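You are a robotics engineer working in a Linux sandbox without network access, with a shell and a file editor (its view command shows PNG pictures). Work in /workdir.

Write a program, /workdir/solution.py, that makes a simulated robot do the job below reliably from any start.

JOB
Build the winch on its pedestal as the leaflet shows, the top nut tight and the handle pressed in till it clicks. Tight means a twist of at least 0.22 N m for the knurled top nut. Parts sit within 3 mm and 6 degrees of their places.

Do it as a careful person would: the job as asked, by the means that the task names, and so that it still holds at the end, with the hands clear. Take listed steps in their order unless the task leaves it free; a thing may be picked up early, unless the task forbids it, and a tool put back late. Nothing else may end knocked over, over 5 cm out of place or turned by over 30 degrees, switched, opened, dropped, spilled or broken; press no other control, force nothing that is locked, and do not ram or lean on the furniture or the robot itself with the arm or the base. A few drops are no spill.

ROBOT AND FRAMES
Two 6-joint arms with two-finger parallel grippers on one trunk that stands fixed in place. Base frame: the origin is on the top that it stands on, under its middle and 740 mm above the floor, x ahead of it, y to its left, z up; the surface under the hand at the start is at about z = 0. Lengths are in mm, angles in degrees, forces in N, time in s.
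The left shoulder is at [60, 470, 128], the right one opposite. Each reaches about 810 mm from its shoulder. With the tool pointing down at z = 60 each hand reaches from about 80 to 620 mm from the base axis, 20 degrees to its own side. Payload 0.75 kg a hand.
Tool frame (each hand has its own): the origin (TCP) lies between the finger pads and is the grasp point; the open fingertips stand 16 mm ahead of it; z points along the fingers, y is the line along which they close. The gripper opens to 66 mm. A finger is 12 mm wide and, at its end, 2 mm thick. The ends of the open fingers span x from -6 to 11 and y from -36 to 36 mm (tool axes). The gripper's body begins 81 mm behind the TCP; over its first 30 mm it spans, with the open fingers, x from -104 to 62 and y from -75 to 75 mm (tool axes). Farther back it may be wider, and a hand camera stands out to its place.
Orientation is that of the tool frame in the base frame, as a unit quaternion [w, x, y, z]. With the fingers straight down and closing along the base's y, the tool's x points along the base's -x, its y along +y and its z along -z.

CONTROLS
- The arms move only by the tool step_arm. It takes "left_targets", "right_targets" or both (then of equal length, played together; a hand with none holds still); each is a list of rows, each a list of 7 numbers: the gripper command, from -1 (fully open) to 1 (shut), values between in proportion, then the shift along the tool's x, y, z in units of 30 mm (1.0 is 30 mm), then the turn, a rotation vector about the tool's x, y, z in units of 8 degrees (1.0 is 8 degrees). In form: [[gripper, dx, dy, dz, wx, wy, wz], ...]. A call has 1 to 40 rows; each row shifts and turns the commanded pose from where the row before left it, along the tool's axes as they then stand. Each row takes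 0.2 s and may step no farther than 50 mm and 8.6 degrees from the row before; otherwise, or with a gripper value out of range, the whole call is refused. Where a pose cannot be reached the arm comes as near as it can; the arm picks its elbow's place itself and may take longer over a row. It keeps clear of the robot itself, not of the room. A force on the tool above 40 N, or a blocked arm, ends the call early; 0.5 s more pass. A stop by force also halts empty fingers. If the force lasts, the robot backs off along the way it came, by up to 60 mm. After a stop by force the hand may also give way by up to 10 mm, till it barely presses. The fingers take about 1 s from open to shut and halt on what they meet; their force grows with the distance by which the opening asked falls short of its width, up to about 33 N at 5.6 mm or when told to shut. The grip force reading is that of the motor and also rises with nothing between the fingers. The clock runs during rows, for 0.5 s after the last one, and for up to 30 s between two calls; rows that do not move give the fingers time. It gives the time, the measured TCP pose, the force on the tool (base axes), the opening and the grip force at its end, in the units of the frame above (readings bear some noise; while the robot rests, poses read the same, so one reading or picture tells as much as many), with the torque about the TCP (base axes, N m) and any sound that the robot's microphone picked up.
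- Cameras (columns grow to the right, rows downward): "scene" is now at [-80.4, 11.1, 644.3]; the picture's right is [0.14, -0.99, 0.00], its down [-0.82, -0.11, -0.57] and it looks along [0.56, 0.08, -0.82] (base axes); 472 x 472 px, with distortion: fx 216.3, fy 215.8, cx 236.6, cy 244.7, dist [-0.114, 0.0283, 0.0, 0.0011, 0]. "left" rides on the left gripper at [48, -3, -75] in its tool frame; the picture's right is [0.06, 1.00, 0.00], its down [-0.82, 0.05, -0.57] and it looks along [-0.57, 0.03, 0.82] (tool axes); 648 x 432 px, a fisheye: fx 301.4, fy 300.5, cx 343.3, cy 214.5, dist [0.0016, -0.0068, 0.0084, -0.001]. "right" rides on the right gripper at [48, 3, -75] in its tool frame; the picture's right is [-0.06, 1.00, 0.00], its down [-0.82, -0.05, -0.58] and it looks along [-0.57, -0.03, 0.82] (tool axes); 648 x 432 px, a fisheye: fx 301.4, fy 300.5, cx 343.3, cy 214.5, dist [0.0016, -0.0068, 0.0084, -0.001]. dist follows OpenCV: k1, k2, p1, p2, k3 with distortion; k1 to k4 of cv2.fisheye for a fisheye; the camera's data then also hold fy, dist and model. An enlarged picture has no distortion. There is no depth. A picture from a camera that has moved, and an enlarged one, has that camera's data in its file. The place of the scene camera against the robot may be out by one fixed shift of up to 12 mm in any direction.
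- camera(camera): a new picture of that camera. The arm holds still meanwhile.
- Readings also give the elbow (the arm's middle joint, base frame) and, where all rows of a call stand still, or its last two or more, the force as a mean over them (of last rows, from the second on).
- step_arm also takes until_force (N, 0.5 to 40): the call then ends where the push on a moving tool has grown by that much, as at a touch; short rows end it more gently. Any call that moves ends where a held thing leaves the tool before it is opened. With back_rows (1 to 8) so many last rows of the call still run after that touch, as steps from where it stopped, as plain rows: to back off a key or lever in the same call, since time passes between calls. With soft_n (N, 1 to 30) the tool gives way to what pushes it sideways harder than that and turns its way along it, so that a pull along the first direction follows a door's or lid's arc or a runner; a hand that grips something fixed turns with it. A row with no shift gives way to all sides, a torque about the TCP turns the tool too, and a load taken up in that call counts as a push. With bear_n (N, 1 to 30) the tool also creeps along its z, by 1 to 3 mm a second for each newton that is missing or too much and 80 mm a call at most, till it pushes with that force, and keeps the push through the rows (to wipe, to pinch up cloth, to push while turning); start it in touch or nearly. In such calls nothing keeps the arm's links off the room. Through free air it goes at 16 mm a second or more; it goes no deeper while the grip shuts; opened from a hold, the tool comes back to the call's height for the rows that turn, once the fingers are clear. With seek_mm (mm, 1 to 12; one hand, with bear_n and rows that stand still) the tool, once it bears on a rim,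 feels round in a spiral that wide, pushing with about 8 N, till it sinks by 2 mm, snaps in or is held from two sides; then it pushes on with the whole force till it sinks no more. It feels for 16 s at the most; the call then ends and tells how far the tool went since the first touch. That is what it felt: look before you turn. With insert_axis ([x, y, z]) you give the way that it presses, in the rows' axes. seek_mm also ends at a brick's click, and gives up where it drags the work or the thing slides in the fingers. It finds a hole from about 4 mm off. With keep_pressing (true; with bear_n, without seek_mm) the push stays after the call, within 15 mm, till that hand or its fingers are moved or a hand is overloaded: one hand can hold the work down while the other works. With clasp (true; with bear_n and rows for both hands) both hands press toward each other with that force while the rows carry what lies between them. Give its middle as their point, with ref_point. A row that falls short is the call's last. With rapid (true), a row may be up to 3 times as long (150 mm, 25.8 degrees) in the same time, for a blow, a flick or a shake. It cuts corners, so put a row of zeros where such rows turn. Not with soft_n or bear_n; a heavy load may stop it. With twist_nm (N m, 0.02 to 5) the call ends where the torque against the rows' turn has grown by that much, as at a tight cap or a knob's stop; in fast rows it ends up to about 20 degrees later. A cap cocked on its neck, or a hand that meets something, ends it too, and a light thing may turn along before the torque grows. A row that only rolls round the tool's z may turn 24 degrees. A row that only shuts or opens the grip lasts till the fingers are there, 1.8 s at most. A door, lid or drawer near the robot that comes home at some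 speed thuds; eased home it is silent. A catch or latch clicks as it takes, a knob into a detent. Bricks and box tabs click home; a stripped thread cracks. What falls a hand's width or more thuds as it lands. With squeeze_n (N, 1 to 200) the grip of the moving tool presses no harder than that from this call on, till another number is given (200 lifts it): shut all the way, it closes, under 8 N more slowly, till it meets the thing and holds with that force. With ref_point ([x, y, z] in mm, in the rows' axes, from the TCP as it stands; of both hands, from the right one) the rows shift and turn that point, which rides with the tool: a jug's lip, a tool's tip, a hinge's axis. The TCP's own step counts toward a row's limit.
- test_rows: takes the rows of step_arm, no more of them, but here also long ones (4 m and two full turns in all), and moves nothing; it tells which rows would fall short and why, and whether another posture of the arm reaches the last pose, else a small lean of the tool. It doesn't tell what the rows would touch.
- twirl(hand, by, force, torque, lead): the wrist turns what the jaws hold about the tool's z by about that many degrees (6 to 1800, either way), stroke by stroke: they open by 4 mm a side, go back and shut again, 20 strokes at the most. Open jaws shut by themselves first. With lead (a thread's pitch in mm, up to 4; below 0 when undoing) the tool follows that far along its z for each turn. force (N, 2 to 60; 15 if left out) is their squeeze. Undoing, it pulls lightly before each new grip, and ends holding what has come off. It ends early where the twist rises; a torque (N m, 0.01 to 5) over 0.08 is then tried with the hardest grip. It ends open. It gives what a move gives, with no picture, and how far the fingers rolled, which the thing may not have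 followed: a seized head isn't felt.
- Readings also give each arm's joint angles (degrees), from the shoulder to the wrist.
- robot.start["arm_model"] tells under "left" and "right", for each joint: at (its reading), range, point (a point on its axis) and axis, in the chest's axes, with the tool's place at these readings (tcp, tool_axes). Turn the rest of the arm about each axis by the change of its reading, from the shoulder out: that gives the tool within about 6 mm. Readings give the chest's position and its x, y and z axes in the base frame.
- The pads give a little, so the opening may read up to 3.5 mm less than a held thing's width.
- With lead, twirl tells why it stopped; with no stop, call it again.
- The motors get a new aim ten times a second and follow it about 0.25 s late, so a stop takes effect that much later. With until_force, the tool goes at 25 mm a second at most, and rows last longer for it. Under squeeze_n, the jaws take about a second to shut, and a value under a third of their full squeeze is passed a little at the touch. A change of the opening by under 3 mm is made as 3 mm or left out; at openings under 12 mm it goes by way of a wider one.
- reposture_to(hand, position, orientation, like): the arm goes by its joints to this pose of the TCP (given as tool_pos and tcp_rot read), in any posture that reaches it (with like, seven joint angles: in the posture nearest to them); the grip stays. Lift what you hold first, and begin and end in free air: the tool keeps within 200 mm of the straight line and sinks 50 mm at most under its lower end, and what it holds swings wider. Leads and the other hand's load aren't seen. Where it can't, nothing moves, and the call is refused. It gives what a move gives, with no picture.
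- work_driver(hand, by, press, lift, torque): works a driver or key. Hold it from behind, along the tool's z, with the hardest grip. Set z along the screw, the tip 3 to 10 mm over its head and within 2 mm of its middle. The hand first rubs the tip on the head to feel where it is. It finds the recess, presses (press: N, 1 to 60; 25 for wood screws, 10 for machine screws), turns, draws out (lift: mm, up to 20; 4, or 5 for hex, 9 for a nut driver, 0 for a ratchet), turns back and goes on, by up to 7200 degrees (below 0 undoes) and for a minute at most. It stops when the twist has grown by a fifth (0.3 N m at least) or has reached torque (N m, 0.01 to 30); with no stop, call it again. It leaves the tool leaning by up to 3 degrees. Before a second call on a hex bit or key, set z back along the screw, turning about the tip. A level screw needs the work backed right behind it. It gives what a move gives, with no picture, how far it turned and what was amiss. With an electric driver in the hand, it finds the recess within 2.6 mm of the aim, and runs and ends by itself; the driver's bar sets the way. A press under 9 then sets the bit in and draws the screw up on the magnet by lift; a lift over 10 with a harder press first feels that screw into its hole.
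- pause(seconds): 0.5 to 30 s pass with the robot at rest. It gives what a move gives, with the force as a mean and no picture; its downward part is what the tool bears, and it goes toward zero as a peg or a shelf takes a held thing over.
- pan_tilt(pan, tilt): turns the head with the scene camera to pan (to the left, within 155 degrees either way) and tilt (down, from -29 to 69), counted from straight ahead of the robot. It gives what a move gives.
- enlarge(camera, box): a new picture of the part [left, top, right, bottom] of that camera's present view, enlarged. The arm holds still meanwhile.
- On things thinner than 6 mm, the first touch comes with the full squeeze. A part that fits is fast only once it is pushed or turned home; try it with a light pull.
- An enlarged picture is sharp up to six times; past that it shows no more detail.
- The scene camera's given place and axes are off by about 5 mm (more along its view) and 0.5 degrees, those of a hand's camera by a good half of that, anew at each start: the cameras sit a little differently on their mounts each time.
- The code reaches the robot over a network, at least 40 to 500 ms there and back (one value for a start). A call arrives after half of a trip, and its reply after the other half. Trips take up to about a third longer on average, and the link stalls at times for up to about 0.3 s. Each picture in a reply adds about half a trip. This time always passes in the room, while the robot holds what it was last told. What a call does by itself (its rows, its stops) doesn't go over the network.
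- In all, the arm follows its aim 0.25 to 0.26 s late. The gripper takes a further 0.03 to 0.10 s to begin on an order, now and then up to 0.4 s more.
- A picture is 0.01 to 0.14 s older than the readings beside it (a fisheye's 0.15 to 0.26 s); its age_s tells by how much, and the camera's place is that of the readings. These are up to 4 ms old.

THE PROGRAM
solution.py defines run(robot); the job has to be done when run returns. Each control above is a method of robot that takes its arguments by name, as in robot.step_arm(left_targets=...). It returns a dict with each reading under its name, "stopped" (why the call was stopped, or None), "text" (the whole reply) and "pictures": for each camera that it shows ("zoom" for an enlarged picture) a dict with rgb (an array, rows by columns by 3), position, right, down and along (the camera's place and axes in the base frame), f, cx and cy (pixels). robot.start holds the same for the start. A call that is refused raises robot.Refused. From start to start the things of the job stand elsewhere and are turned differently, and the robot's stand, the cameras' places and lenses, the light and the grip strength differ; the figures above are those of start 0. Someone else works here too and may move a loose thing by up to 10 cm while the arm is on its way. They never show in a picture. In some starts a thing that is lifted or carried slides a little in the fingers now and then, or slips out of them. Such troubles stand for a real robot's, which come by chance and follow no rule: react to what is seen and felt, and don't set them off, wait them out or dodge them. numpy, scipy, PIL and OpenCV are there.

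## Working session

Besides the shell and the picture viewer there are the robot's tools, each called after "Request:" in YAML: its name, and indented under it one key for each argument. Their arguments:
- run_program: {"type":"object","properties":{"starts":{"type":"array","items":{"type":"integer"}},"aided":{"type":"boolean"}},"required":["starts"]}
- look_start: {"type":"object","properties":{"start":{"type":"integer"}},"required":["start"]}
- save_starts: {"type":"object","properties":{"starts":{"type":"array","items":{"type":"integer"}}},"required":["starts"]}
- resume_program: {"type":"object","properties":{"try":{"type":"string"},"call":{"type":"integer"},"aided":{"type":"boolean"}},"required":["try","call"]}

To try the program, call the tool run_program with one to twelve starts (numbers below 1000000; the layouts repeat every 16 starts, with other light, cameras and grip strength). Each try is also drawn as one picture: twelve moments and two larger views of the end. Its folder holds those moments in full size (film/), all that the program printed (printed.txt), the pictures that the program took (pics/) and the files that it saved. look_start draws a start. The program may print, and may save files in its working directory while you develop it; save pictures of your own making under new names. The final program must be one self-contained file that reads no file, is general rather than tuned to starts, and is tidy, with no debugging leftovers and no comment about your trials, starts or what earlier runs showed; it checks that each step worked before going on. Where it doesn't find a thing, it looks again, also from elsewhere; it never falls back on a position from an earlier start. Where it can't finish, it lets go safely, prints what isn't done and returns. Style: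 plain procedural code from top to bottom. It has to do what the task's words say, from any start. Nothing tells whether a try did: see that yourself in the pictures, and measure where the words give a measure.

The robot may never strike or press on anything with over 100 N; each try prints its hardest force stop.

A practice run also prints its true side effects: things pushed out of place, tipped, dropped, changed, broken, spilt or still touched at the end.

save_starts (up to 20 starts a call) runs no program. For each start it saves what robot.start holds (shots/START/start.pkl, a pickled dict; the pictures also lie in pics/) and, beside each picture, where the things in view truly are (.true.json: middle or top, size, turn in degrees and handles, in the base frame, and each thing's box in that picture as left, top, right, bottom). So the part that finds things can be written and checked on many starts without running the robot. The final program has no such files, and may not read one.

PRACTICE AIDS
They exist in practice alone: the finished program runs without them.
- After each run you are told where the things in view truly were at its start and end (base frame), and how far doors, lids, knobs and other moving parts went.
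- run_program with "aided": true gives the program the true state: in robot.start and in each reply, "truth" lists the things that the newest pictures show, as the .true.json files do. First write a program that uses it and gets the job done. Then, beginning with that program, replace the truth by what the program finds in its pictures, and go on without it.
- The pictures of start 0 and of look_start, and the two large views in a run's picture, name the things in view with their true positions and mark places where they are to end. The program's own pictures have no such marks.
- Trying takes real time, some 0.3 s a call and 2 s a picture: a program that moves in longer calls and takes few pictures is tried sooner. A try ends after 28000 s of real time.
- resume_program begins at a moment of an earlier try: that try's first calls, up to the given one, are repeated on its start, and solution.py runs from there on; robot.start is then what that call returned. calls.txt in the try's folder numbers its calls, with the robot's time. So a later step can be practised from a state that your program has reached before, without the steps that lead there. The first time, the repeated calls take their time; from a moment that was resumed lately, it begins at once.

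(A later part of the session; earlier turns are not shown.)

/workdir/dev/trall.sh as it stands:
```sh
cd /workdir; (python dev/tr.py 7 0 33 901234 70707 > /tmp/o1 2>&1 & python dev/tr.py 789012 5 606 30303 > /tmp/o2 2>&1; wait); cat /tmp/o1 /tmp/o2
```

```bash
cd /workdir && cat src/80_handle.py
```

```text
# ---------------------------------------------------------------- taking and putting

def face(h, point, distances=(150, 190), elevations=(85, 70, 55), near=None, unlike=()):
    """Takes a hand to where its camera looks at a point, in a posture near the one given and from none of some
    places, and opens it there."""
    options = viewing_poses(h, point, 66, distances, elevations)
    for eye in unlike:
        options = options[norm(camera_pose(h, options)[:, :3, 3] - eye, axis=1) > 0.5 * distances[0]]
    if not len(options):
        raise Trouble('the %s camera cannot get a look' % h)
    eyes = camera_pose(h, options)[:, :3, 3] - point
    steep = eyes[:, 2] / norm(eyes, axis=1)
    near = ARM[h]['q'] if near is None else near
    travel(h, options[(abs(options - near).max(1) / 100 - 3 * steep + norm(eyes, axis=1) / 200).argmin()])
    set_fingers(h, 66)


def examine(h, thing, search):
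    """Measures a resting part from where the hand is. Tells whether it is there."""
    found, share = refined([picture_of(h, thing, search + 4)], thing, search)
    if share > 0.4:
        thing['pose'] = found
    return share > 0.4


def hold(h, thing, holds):
    """Notes what a hand holds, and its pose in the hand's frame."""
    balls = part_balls(thing['kind'])
    ARM[h].update(thing=thing, holds=holds, load=np.c_[carry(holds, balls[:, :3]), balls[:, 3]],
                  weight=KINDS[thing['kind']].get('weight', 0.05))
    thing.update(state='held', hand=h)


def part_with(h, at, state):
    """Notes that a hand no longer holds its part, and where that is."""
    ARM[h]['thing'].update(pose=at, state=state)
    ARM[h].update(thing=None, load=None, weight=0, bias=np.zeros(6))


def open_up(h, kind):
    """Lets go and draws the hand back."""
    set_fingers(h, min(KINDS[kind]['width'] + 9, 66))
    glide(h, backed_off(kind, hand_pose(h), 30), 0.3)


def look_closely(h, thing, near):
    """Measures a loose part from close by, in a posture near the one given. Returns how far it had been misjudged."""
    kind, before, eyes = thing['kind'], thing['pose'], []
    park(OTHER[h])
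    for attempt in range(2):
        face(h, carry(before, grip_point(kind)), (260, 320) if kind == 'handle' else (150, 190), near=near, unlike=eyes)
        if examine(h, thing, 10):
            return gap(before, thing['pose'], grip_point(kind))
        eyes.append(camera_pose(h, ARM[h]['q'])[:3, 3])
    thing['state'] = 'lost'
    JOB['not there'].append((kind, before))
    raise Trouble('the %s is not where it was' % kind)


def grasp(h, thing, plan):
    """Shuts a hand on a resting part."""
    kind = thing['kind']

    def goal(back=0):
        return backed_off(kind, thing['pose'] @ plan['spin'] @ plan['grip'], back)
    set_fingers(h, opening_for(kind))
    travel(h, joints_for(h, goal(30)))
    if not examine(h, thing, 4) and thing['state'] == 'loose':
        raise Trouble('the %s is not under the hand' % kind)
    glide(h, goal(KINDS[kind]['bite'] + 5))
    settle(h, goal(KINDS[kind]['bite'] + 4), (3, 0, 14), 1.5, 2, tries=3)
    glide(h, goal(1.5))
    settle(h, goal(), (3, 0, 14), 0.7, 0.7, 1.0)
    note('at grip', *DBG['settle'])  #D
    set_fingers(h, 0)
    note('gripped', kind, ARM[h]['width'], ARM[h]['reply'][h + '_finger_force'], gap(goal(), hand_pose(h)))  #D
    if not (-9 if kind == 'handle' else -4.5) < ARM[h]['width'] - KINDS[kind]['width'] < 3.5:
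        open_up(h, kind)
        raise Trouble('the fingers did not shut well on the %s' % kind)


def take(h, thing, plan):
    kind = thing['kind']
    grasp(h, thing, plan)
    thing['pose'] = thing['pose'] @ plan['spin']
    holds = inv(hand_pose(h)) @ thing['pose']
    hold(h, thing, shift(0, -carry(holds, grip_point(kind))[1], 0) @ holds)
    glide(h, shift(0, 0, lift_for(kind)) @ hand_pose(h), 0.3)


def check_hold(h, thing):
    """Measures where a part sits in the fingers now."""
    alike = KINDS[thing['kind']].get('alike', 0)
    pads = inv(ARM[h]['holds']) @ shift(3, 0, 10)
    variants = pads @ about(1, np.arange(-12, 13, 2)) @ inv(pads) if thing['kind'] == 'handle' else about(2, [0])
    found, share = measure([picture_of(h, thing, 6)], thing, [3, 3, 3, 3, 3, 3 if alike else 0.01], 3,
                           about(2, np.arange(-10, 12, 2.5)) if thing['kind'] == 'gear' else variants)
    if share > 0.4:
        hold(h, thing, inv(hand_pose(h)) @ found)
    return share


def sight_seat(h, step, seat):
    """A seat as this arm sees it from here, measured by the edges round about it."""
    carrier = built(step['on'])
    point = carry(seat, (0, 0, min(step['clear'], POST_TOP - seat[2, 3])))
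    around = np.vstack([circle(30, z, point[:2], 12)[:, :3] for z in (point[2] + 5, point[2] - 15)])
    picture = snap(h, carry(inv(camera_pose(h, ARM[h]['q'])), around), 0)
    found, share = measure([picture], carrier, [4, 4, 3, 0.5, 0.5, 0.5 if carrier is JOB['base'] else 4], 4,
                           pivot=carry(inv(carrier['pose']), point))
    if share < 0.35:
        return seat
    moved = found @ inv(carrier['pose'])
    return shift(*carry(moved, point) - point) @ seat @ about(2, heading(moved[:, 0]))


def spot(h, thing):
    """The other hand's camera looks from two sides at how a held part stands to the one that it goes over."""
    g, kind = OTHER[h], thing['kind']
    below = built(KINDS[kind]['over'])
    mouth = carry(below['pose'], grip_point(below['kind']))
    top = carry(pose_of(thing), (0, 0, height_of(kind)))[2]
    around = np.vstack([circle(radius_of(kind) + 26, z, mouth[:2], 12)[:, :3] for z in (mouth[2] - 25, top + 6)])
    set_fingers(g, 66)
    options = viewing_poses(g, around.mean(0), 66, np.array((150, 220)) + (top - mouth[2]) / 2, (8, 18, 28, 38), 12)
    rays = camera_pose(g, options)[:, :3, 3] - mouth
    holder = arm_balls(h, ARM[h]['q'][None], ARM[h]['width'])[0]
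    cost = np.array([100.0 * ((cdist(mouth + np.outer(np.linspace(0.2, 1, 17), ray), holder[:, :3]) - holder[:, 3]).min() < 25)
                     for ray in rays]) + norm(rays, axis=1) / 100 + rays[:, 2] / 100
    across = abs(np.sin(np.radians(heading(rays)[:, None] - heading(rays))))
    far = abs(options[:, None] - options).max(2) + abs(options - ARM[g]['q']).max(1)[:, None]
    pictures = []
    for k in np.unravel_index((cost[:, None] + cost + far / 100 - 8 * across).argmin(), across.shape) if len(rays) else ():
        travel(g, options[k])
        picture = snap(g, carry(inv(camera_pose(g, ARM[g]['q'])), around), 0)
        found, share = measure([picture], below, [4, 4, 4, 0.01, 0.01, 0.01], 5)
        if share > 0.4:
            picture['pose'] = below['pose'] @ inv(found) @ picture['pose']
            pictures.append(picture)
    if pictures:
        found, share = measure(pictures, thing, [4, 4, 4, 2, 3, 2 if 'alike' in KINDS[kind] else 0.01], 8,
                               within=radius_of(kind) + 1)
        if share > 0.3:
            hold(h, thing, inv(hand_pose(h)) @ found)


def press_handle(h, thing, seat):
    """The other hand presses on the head of the held handle, harder and harder. Tells whether it clicked."""
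    g = OTHER[h]
    arm, tip = ARM[g], (3, 0, 16)
    score, goal = press_option(g, thing, seat, ARM[h]['q'])
    if score < -60:
        raise Trouble('no room to press the handle')
    set_fingers(g, 0)
    travel(g, joints_for(g, shift(0, 0, 35) @ goal))
    glide(g, shift(0, 0, 19) @ goal)
    settle(g, shift(0, 0, 18) @ goal, tip, 1, 2, 2, 5)
    hover, rest, JOB['clicked'] = arm['aim'], arm['force'][2], False
    for depth in range(4, 110, 4):
        stopped = play(g, [solve_chain(g, shift(0, 0, -depth) @ chain(g, hover)[2])] * 2)
        note('  push', depth, gap(goal, hand_pose(g), tip)[:3], arm['force'], ARM[h]['force'], gap(seat, pose_of(thing))[:3])  #D
        on_rim = gap(goal, hand_pose(g), tip)[2] > 7
        if stopped or JOB['clicked'] or arm['force'][2] - rest > (20 if on_rim else 42):
            break
    play(g, spaced(g, [arm['aim'], hover], 0.3) + [hover] * 2)
    glide(g, shift(0, 0, 45) @ goal)
    return JOB['clicked']


def press_down(h, goal, point, tries=4):
    """Lowers the hand toward a pose, pushing no more than lightly. Returns how far short it stays."""
    arm = ARM[h]
    free = arm['bias']
    rate = slopes(lambda q: carry(hand_pose(h, q), point), arm['q'])[1]
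    for attempt in range(tries):
        short = gap(goal, hand_pose(h), point)[2]
        if short < 0.8:
            break
        creep(h, shift(0, 0, max(short - 3, 0)) @ goal, point, np.array([0.5, 0.5, 0.7, 0.8, 0.8, 0.8]))
        wound = rate @ (arm['bias'] - free)
        arm['bias'] = free + (arm['bias'] - free) * min(1, 2.5 / (norm(wound) + 1e-9))
        note('  press', gap(goal, hand_pose(h), point), wound, ARM[h]['force'])  #D
    short = gap(goal, hand_pose(h), point)[2]
    if short > 1.5:
        arm['bias'] = free
    return short


def slide_down(h, goal, point):
    """Lowers the hand to a pose in stages, easing it on where it sticks. Returns how far short it stays."""
    short = gap(goal, hand_pose(h), point)[2]
    while short > 5:
        stage = shift(0, 0, max(short - 15, 2)) @ goal
        glide(h, stage, 0.15)
        note('  slide', gap(stage, hand_pose(h), point), ARM[h]['reply'][h + '_force'])  #D
        if gap(stage, hand_pose(h), point)[2] > 4 and press_down(h, stage, point) > 4:
            return gap(goal, hand_pose(h), point)[2]
        short = gap(goal, hand_pose(h), point)[2]
    return press_down(h, goal, point)


def put_in(h, thing, step, plan):
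    """Brings a held part over its seat, looks, and lowers it; where it does not enter, it tries round about."""
    arm, kind = ARM[h], thing['kind']
    seat = nominal = seat_of(step) @ about(2, plan['seat_spin'])
    entry, mouth = step['entry'], (0, 0, step['clear'] - step['entry'] if kind != 'ring' else 0)

    def hand_at(height, aside=(0, 0)):
        return shift(*aside, height) @ seat @ inv(arm['holds'])
    travel(h, joints_for(h, hand_at(step['clear'] + 14)))
    depth = max(entry - 5, plan['release']) if kind != 'handle' else 0
    for attempt, aside in enumerate(SEARCH_PATTERN if kind != 'handle' else SEARCH_PATTERN[:1] * 4):
        if attempt in (0, 1, 2, 8) or kind == 'handle':
            if attempt:
                glide(h, hand_at(step['clear'] + 12), 0.3)
            check_hold(h, thing)
            if 'over' in KINDS[kind]:
                settle(h, hand_at(step['clear'] + 9), arm['holds'][:3, 3], 2, 3, 1, 4)
                spot(h, thing)
            else:
                seat = sight_seat(h, step, nominal)
            if step['clear'] > entry:
                settle(h, hand_at(step['clear'] + 10), arm['holds'][:3, 3], 1.5, 3, 1, 4)
                slide_down(h, hand_at(entry + 6), arm['holds'][:3, 3])
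        glide(h, hand_at(entry + 4, aside), 0.3)
        point = carry(arm['holds'], mouth)
        settle(h, hand_at(entry + 2.5, aside), point, 0.4, 1.2, 0.7)
        note('over', *DBG['settle'])  #D
        if press_down(h, hand_at(depth, aside), point, 6 + 4 * (kind == 'handle')) < 1.5 or kind == 'handle':
            if kind != 'handle' or press_handle(h, thing, seat):
                break
    else:
        glide(h, hand_at(step['clear'] + 14), 0.3)
        raise Trouble('the %s does not go in' % kind)
    note('in at attempt', attempt)  #D
    if depth > plan['release'] + 1:
        slide_down(h, hand_at(plan['release'], aside), point)
    part_with(h, nominal, 'built')
    thing['step'] = step
    open_up(h, kind)


def set_down(h, at):
    """Sets what a hand holds down at a resting pose."""
    arm, thing = ARM[h], ARM[h]['thing']
    travel(h, joints_for(h, shift(0, 0, lift_for(thing['kind'])) @ at @ inv(arm['holds'])))
    check_hold(h, thing)
    goal, foot = at @ inv(arm['holds']), arm['holds'][:3, 3]
    glide(h, shift(0, 0, 7 + 2 * at[2, 3]) @ goal, 0.3)
    settle(h, shift(0, 0, 5 + 2 * at[2, 3]) @ goal, foot, 1.5, 1.5, 1, 5)
    slide_down(h, shift(0, 0, -1) @ goal, foot)
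    part_with(h, shift(*(pose_of(thing) - at)[:2, 3], 0) @ at, 'loose')
    open_up(h, thing['kind'])


# ---------------------------------------------------------------- checking and turning built parts

def turn_in_thought(thing, angle):
    """Notes that a built part, with what it carries, has turned about its axis."""
    change = thing['pose'] @ about(2, angle) @ inv(thing['pose'])
    for other in JOB['things']:
        if other is thing or other['state'] == 'built' and other['step']['on'] == thing['kind']:
            other['pose'] = change @ other['pose']


def inspect(h, thing):
    """Tells whether a built part is on its seat, and notes how it is turned there."""
    kind, seat = thing['kind'], thing['pose']
    point, eyes = carry(seat, grip_point(kind)), []
    for attempt in range(4):
        if attempt or kind in ('drum', 'handle'):
            face(h, point, (260, 320) if kind == 'handle' else (170, 220), (75, 60, 45), unlike=eyes)
        eyes.append(camera_pose(h, ARM[h]['q'])[:3, 3])
        seen = examine(h, thing, 6 if kind == 'drum' else 4)
        off, thing['pose'] = gap(seat, thing['pose']), seat
        note('inspect', kind, seen, off)  #D
        if seen and norm(off[:3]) < 5:
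            turn_in_thought(thing, off[5] * (kind in ('drum', 'feeder', 'handle')))
            return True
    return False


def stroke(thing, angle, lead=0, **options):
    """Grips a built part and turns it toward an angle, following a thread's lead. Returns the hand, how far it
    turned, and whether it was stopped."""
    plan = stroke_plan(thing, angle)
    note_plan(thing, plan)  #D
    h, seat = plan['hand'], thing['pose']
    park(OTHER[h])
    try:
        grasp(h, thing, plan)
    except Trouble:
        JOB['tried'].append(plan)
        raise
    finally:
        axis, thing['pose'] = thing['pose'], seat
    start, angles = hand_pose(h), np.linspace(0, plan['angle'], 2 + int(abs(plan['angle']) / 5))[1:]
    way = shift(0, 0, lead * angles / 360) @ axis @ about(2, angles) @ inv(axis) @ start
    stopped = follow(h, joints_for(h, way), 0.5, 2, **options)
    turned = gap(start, hand_pose(h))[5]
    note('stroke', thing['kind'], plan['angle'], turned, stopped, ARM[h]['force'], ARM[h]['reply'][h + '_moment'])  #D
    turn_in_thought(thing, turned)
    open_up(h, thing['kind'])
    return h, turned, bool(stopped)


def turn_to(thing, wanted):
    """Turns a built part till its pictures show that it heads this way on the pedestal."""
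    share = KINDS[thing['kind']]['alike'] / 360
    for attempt in range(8):
        angle = wrap((wanted - heading((inv(JOB['pedestal']) @ thing['pose'])[:, 0])) / share) * share
        if abs(angle) < 1.5 + 0.3 * attempt:
            return
        if not inspect(stroke(thing, angle)[0], thing):
            raise Trouble('the %s is not seen on its seat' % thing['kind'])
    raise Trouble('the %s does not turn to its place' % thing['kind'])


def tighten(nut):
    """Screws the nut down, stroke by stroke, till the twist stops the hand and stops it again at once."""
    stops = 0
    for attempt in range(40):
        h, turned, stopped = stroke(nut, -40 if stops else -130, THREAD_LEAD, twist_nm=NUT_TWIST)
        height = max(nut['pose'][2, 3] + THREAD_LEAD * turned / 360, NUT_TIGHT)
        nut['pose'] = shift(0, 0, height - nut['pose'][2, 3]) @ nut['pose']
        stops = stops + 1 if stopped else 0
        if stops > 1 and abs(turned) < 20:
            nut['pose'] = shift(0, 0, NUT_TIGHT - height) @ nut['pose']
            if inspect(h, nut):
                return
    raise Trouble('the nut does not get tight')


# ---------------------------------------------------------------- the steps

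def ways_in(thing, step):
    """The ways in which a hand can put a part in. The drum is turned if its pocket is out of reach."""
    places, carrier = place_options(thing, step), built(step['on'])
    for angle in [sign * size for size in range(20, 180, 15) for sign in (1, -1)] * (not places and step['on'] == 'drum'):
        turn_in_thought(carrier, angle)
        best = max([place['score'] for place in place_options(thing, step)], default=0)
        turn_in_thought(carrier, -angle)
        if best > 6:
            turn_to(carrier, heading((inv(JOB['pedestal']) @ carrier['pose'])[:, 0]) + angle)
            return place_options(thing, step)
    return places


def choose(step):
    """A loose part of the step's kind and the best plan for it: straight to its seat, or else to a better place."""
    loose = [thing for thing in JOB['things'] if thing['kind'] == step['kind'] and thing['state'] == 'loose']
    if not loose:
        raise Trouble('no %s is to be seen' % step['kind'])
    places = ways_in(loose[0], step)
    plans = [(direct_plan(thing, thing['pose'], places), thing) for thing in loose]
    if not any(plan for plan, _ in plans):
        plans = [(relay_plan(thing, places), thing) for thing in loose]
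    if not any(plan for plan, _ in plans):
        raise Trouble('no way to bring the %s in' % step['kind'])
    return max((pair for pair in plans if pair[0]), key=lambda pair: pair[0]['score'])


def fit_part(step):
    """Takes a part of the step's kind, by way of a better place if need be, and puts it on its seat."""
    kind = step['kind']
    for attempt in range(8):
        plan, thing = choose(step)
        note_plan(thing, plan)  #D
        h = plan['hand']
        misjudged = look_closely(h, thing, joints_for(h, thing['pose'] @ plan['spin'] @ plan['grip']))
        if norm(misjudged[3:]) > 4 or norm(misjudged[:3]) > 4:
            score, spin = pick_option(h, thing, thing['pose'], plan['grip'])
            if score < 0 or kind == 'handle' and attempt < 2:
                continue
            plan['spin'] = spin
        JOB['tried'].append(plan)
        take(h, thing, plan)
        if 'relay' in plan:
            set_down(h, plan['relay'])
            JOB['tried'].pop()
            continue
        put_in(h, thing, step, plan)
        if not inspect(h, thing):
            thing['state'] = 'lost'
            raise Trouble('the %s is not on its seat' % kind)
        return
    raise Trouble('no way to bring the %s in' % kind)
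```

```bash
cd /workdir && cat build.py && python build.py && python -c "import ast;ast.parse(open('solution.py').read())" && head -20 solution.py && cat dev/callof.py t/aid.py
```

```text
"""python build.py [main.py] [--final]: joins src/NN_*.py (and a test main) into solution.py"""
import sys,glob
final='--final' in sys.argv; mains=[a for a in sys.argv[1:] if not a.startswith('--')]
txt=''.join(open(f).read() for f in sorted(glob.glob('/workdir/src/[0-9]*.py')))
if final: txt=''.join(l for l in txt.splitlines(True) if not l.rstrip().endswith('#D')).rstrip()+'\n'
else:
    txt=txt.replace('from debug import *','import sys; sys.path.insert(0,"/workdir/dev")\nimport debug, importlib; importlib.reload(debug)\nfrom debug import *')
    open('/workdir/dev/lib.py','w').write(txt)
    txt+=''.join(open(m).read()+'\n' for m in mains)
open('/workdir/solution.py','w').write(txt); compile(txt,'solution.py','exec'); print(len(txt.splitlines()),'lines')
2100 lines
"""Builds the self-tailing winch on its pedestal, part by part as the leaflet shows."""
import itertools
import re

import cv2
import numpy as np
from numpy.linalg import inv, norm
from scipy.optimize import least_squares
from scipy.spatial.distance import cdist
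from scipy.spatial.transform import Rotation
import sys; sys.path.insert(0,"/workdir/dev")
import debug, importlib; importlib.reload(debug)
from debug import *  #D

# ---------------------------------------------------------------- the robot
HANDS = ('left', 'right')
OTHER = {'left': 'right', 'right': 'left'}
SHOULDER = {'left': np.array([60., 470, 128]), 'right': np.array([60., -470, 128])}
TURN_SIGN = {'left': -1, 'right': 1}
UPPER_ARM, FOREARM, HAND_LENGTH = (60, 0, 300), 300, 200
"""python dev/callof.py RUN START I: writes t/first and tells the call at which state I was saved"""
import sys,pickle,re
d='/workdir/runs/%03d_start%s'%(int(sys.argv[1]),sys.argv[2]); i=int(sys.argv[3])
t=pickle.load(open(d+'/state%d.pkl'%i,'rb'))[2]
open('/workdir/t/first','w').write('%d %s\n'%(i,d))
L=[l for l in open(d+'/calls.txt')]
print('t',t)
for l in L:
    m=re.search(r'([\d.]+) s',l)
    if m and t-1.5<float(m.group(1))<t+3: print(l.rstrip()[:120])
NAMES={'gear pin':'pin','drum washer':'washer','roller cage':'cage','stripper ring':'ring','feeder arm':'feeder','knurled top nut':'nut'}
def truth_pedestal(robot):
    tr={t['name']:t for t in robot.start['truth']}
    ped=np.round((np.array(tr['drum washer']['centre'])+[-115,304,0]-[330,0,0])/50)*50+[330,0,0]
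    JOB['pedestal']=shift(ped[0],ped[1],0); x,y=ped[:2]
    JOB['fixtures']=pedestal_blocks()+[block(x+335,y+6,5,270,0,95,215),block(-40,0,60,700),block(60,470,90,170),block(60,-470,90,170),block(300,0,5,120,0,600,800)]
    return ped
def truth_things(truth):
    JOB['things']=[]
    for t in truth:
        k=NAMES.get(t['name'],t['name'])
        if k in KINDS:
            M=shift(t['centre'][0],t['centre'][1],t['foot_top_z'][0])@about(2,t['yaw'])
            if k=='feeder': M=M@about(2,-90)@shift(-17,0,0)
            JOB['things'].append(dict(kind=k,pose=M,state='loose'))
        elif 'handle' in k: JOB['fixtures'].append(block(*t['centre'][:2],18,t['foot_top_z'][1],t['yaw'],100))
    x,y=JOB['pedestal'][:2,3]+(115,-304)
    JOB['fixtures']+=[block(x,y+114,1,17,0,27,69),block(x,y,1,6,0,27,45),block(x,y+13,1,12,0,27,3),block(x,y-10,1,12,0,27,3),block(x,y+159,16,40)]
def show_truth(robot,h,names):
    T=robot.camera(camera=h).get('truth')
    for t in T:
        if NAMES.get(t['name'],t['name']) in names and norm(np.array(t['centre'][:2])-JOB['pedestal'][:2,3])<100: note('TRUTH',t['name'],np.array(t['centre'])-JOB['pedestal'][:3,3],t['yaw'],t['tilt'],t['foot_top_z'])
def save_state(name='state.pkl'):
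    pickle.dump(({h:dict(ARM[h],reply=None) for h in HANDS},{k:v for k,v in JOB.items() if k not in('robot','hook')},DBG['t']),open(name,'wb'))
def load_state(robot,path):
    A,J,_=pickle.load(open(path,'rb')); JOB.update(J,robot=robot)
    JOB.setdefault('tried',[])
    for h in HANDS: ARM[h]=dict(dict(thing=None,weight=0,bias=np.zeros(6)),**A[h])
    for t in JOB['things']: t.setdefault('step',dict(on='pedestal'))
    if 'left_tool_pos' in robot.start: take_readings(robot.start)
def quick_start(robot,path):
    """no calibration: take it from an earlier run of the same start"""
    wake_up(robot); truth_pedestal(robot); JOB['base']=dict(kind='pedestal',pose=JOB['pedestal'],state='built')
    for h in HANDS: park(h)
    A,J,_=pickle.load(open(path,'rb')); JOB.update(J,robot=robot); JOB['fixtures']+=[block(60,470,90,170),block(60,-470,90,170)]
    for h in HANDS: ARM[h].update({k:A[h][k] for k in('errors','knowledge','sightings','eye','eye_doubt','mount')})
def refresh(robot,kind):
    """aided stand-in for re-finding"""
    for tilt,pan in ((58,0),(58,40),(58,-40)):
        robot.pan_tilt(pan=pan,tilt=tilt)
        for t in robot.camera(camera='scene')['truth']:
            if NAMES.get(t['name'],t['name'])==kind:
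                th=[x for x in JOB['things'] if x['kind']==kind and x['state']!='built'][0]
                note('REFRESH',t)
                M=shift(*t['centre'][:2],0)@about(2,t['yaw'])
                if kind=='feeder': M=M@about(2,-90)@shift(-17,0,0)
                th.update(pose=M,state='loose'); return
```

Request:
run_program:
  starts: [2,3]
  aided: true

```text
start 2: the program ran to its end; ended at 2512 s after 1228 calls; force stops 0; side effects: none; picture: runs/038_start2/film.png
truly, at the start (base frame, mm): gear pin middle [319.0, -367.0, 15.0], turned 167.0 degrees; gear middle [540.0, -288.0, 6.0], turned -173.0 degrees; gear pin middle [545.0, 47.0, 15.0], turned -89.0 degrees; gear middle [507.0, -121.0, 6.0], turned -17.0 degrees; pawl middle [272.0, -248.0, 7.0], turned 91.0 degrees; pawl middle [344.0, -246.0, 7.0], turned 6.0 degrees; pawl middle [334.0, -152.0, 7.0], turned -161.0 degrees; pawl middle [250.0, -204.0, 7.0], turned -159.0 degrees; drum washer middle [445.0, -354.0, 15.0], turned -90.0 degrees; roller cage middle [441.0, 31.0, 12.0], turned -104.0 degrees; roller cage middle [139.0, -280.0, 12.0], turned -128.0 degrees; spacer middle [267.0, -442.0, 5.0], turned -159.0 degrees; drum middle [299.0, 147.0, 50.0], turned 152.0 degrees; deep jaw middle [610.0, 273.0, 17.0], turned 4.0 degrees; stripper ring middle [88.0, 103.0, 5.0], turned 174.0 degrees; flat jaw middle [146.0, 311.0, 8.0], turned 63.0 degrees
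truly, at the end (base frame, mm): gear middle [330.0, -16.0, 43.0], turned -135.0 degrees; gear pin middle [330.0, -15.0, 40.0], turned -144.0 degrees; gear middle [331.0, -85.0, 43.0], turned 112.0 degrees; roller cage middle [330.0, -50.0, 103.0], turned -76.0 degrees; drum middle [330.0, -49.0, 76.0], turned 93.0 degrees; deep jaw middle [329.0, -50.0, 134.0], turned 39.0 degrees; stripper ring middle [329.0, -50.0, 145.0], turned -116.0 degrees; flat jaw middle [330.0, -50.0, 158.0], turned -137.0 degrees; feeder arm middle [314.0, -49.0, 170.0], turned -91.0 degrees; spindle middle [330.0, -50.0, 145.0], turned 164.0 degrees; knurled top nut middle [330.0, -50.0, 181.0], turned 59.0 degrees; lock-in handle middle [330.0, -147.0, 252.0], turned -90.0 degrees
done 20 real 1090 s troubles ['2102 the spindle slipped out']

start 3: the program ran to its end; ended at 2317 s after 1224 calls; force stops 0; side effects: none; picture: runs/038_start3/film.png
truly, at the start (base frame, mm): gear pin middle [280.0, -337.0, 15.0], turned -103.0 degrees; gear middle [194.0, -27.0, 6.0], turned 163.0 degrees; gear pin middle [297.0, -362.0, 15.0], turned 86.0 degrees; gear middle [112.0, -277.0, 6.0], turned -21.0 degrees; pawl middle [313.0, -212.0, 7.0], turned -157.0 degrees; pawl middle [273.0, 43.0, 7.0], turned -75.0 degrees; pawl middle [184.0, -225.0, 7.0], turned 0.0 degrees; drum washer middle [495.0, -304.0, 15.0], turned -90.0 degrees; roller cage middle [505.0, -23.0, 12.0], turned 98.0 degrees; roller cage middle [275.0, -147.0, 12.0], turned 178.0 degrees; spacer middle [541.0, -396.0, 5.0], turned -115.0 degrees; drum middle [399.0, 168.0, 50.0], turned -88.0 degrees; deep jaw middle [408.0, 297.0, 17.0], turned -95.0 degrees; stripper ring middle [137.0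, 46.0, 5.0], turned 179.0 degrees; flat jaw middle [161.0, 338.0, 8.0], turned -104.0 degrees; feeder arm middle [381.0, -393.0, 5.0], turned -88.0 degrees
truly, at the end (base frame, mm): pawl middle [410.0, 21.0, 40.0], turned 141.0 degrees; roller cage middle [380.0, 0.0, 103.0], turned 159.0 degrees; drum middle [381.0, 0.0, 76.0], turned -94.0 degrees; deep jaw middle [380.0, 0.0, 134.0], turned -146.0 degrees; stripper ring middle [380.0, -1.0, 145.0], turned -135.0 degrees; flat jaw middle [380.0, 0.0, 158.0], turned 0.0 degrees; feeder arm middle [363.0, 0.0, 170.0], turned -90.0 degrees; spindle middle [380.0, 0.0, 145.0], turned 107.0 degrees; knurled top nut middle [380.0, 0.0, 181.0], turned 32.0 degrees; lock-in handle middle [381.0, -97.0, 252.0], turned -89.0 degrees
done 20 real 1059 s troubles ['2272 no clear way for the right arm', '2272 no clear way for the right arm', '2272 no clear way for the right arm', '2272 no clear way for the right arm', '2272 no clear way for the right arm', '2272 no clear way for the right arm']
```

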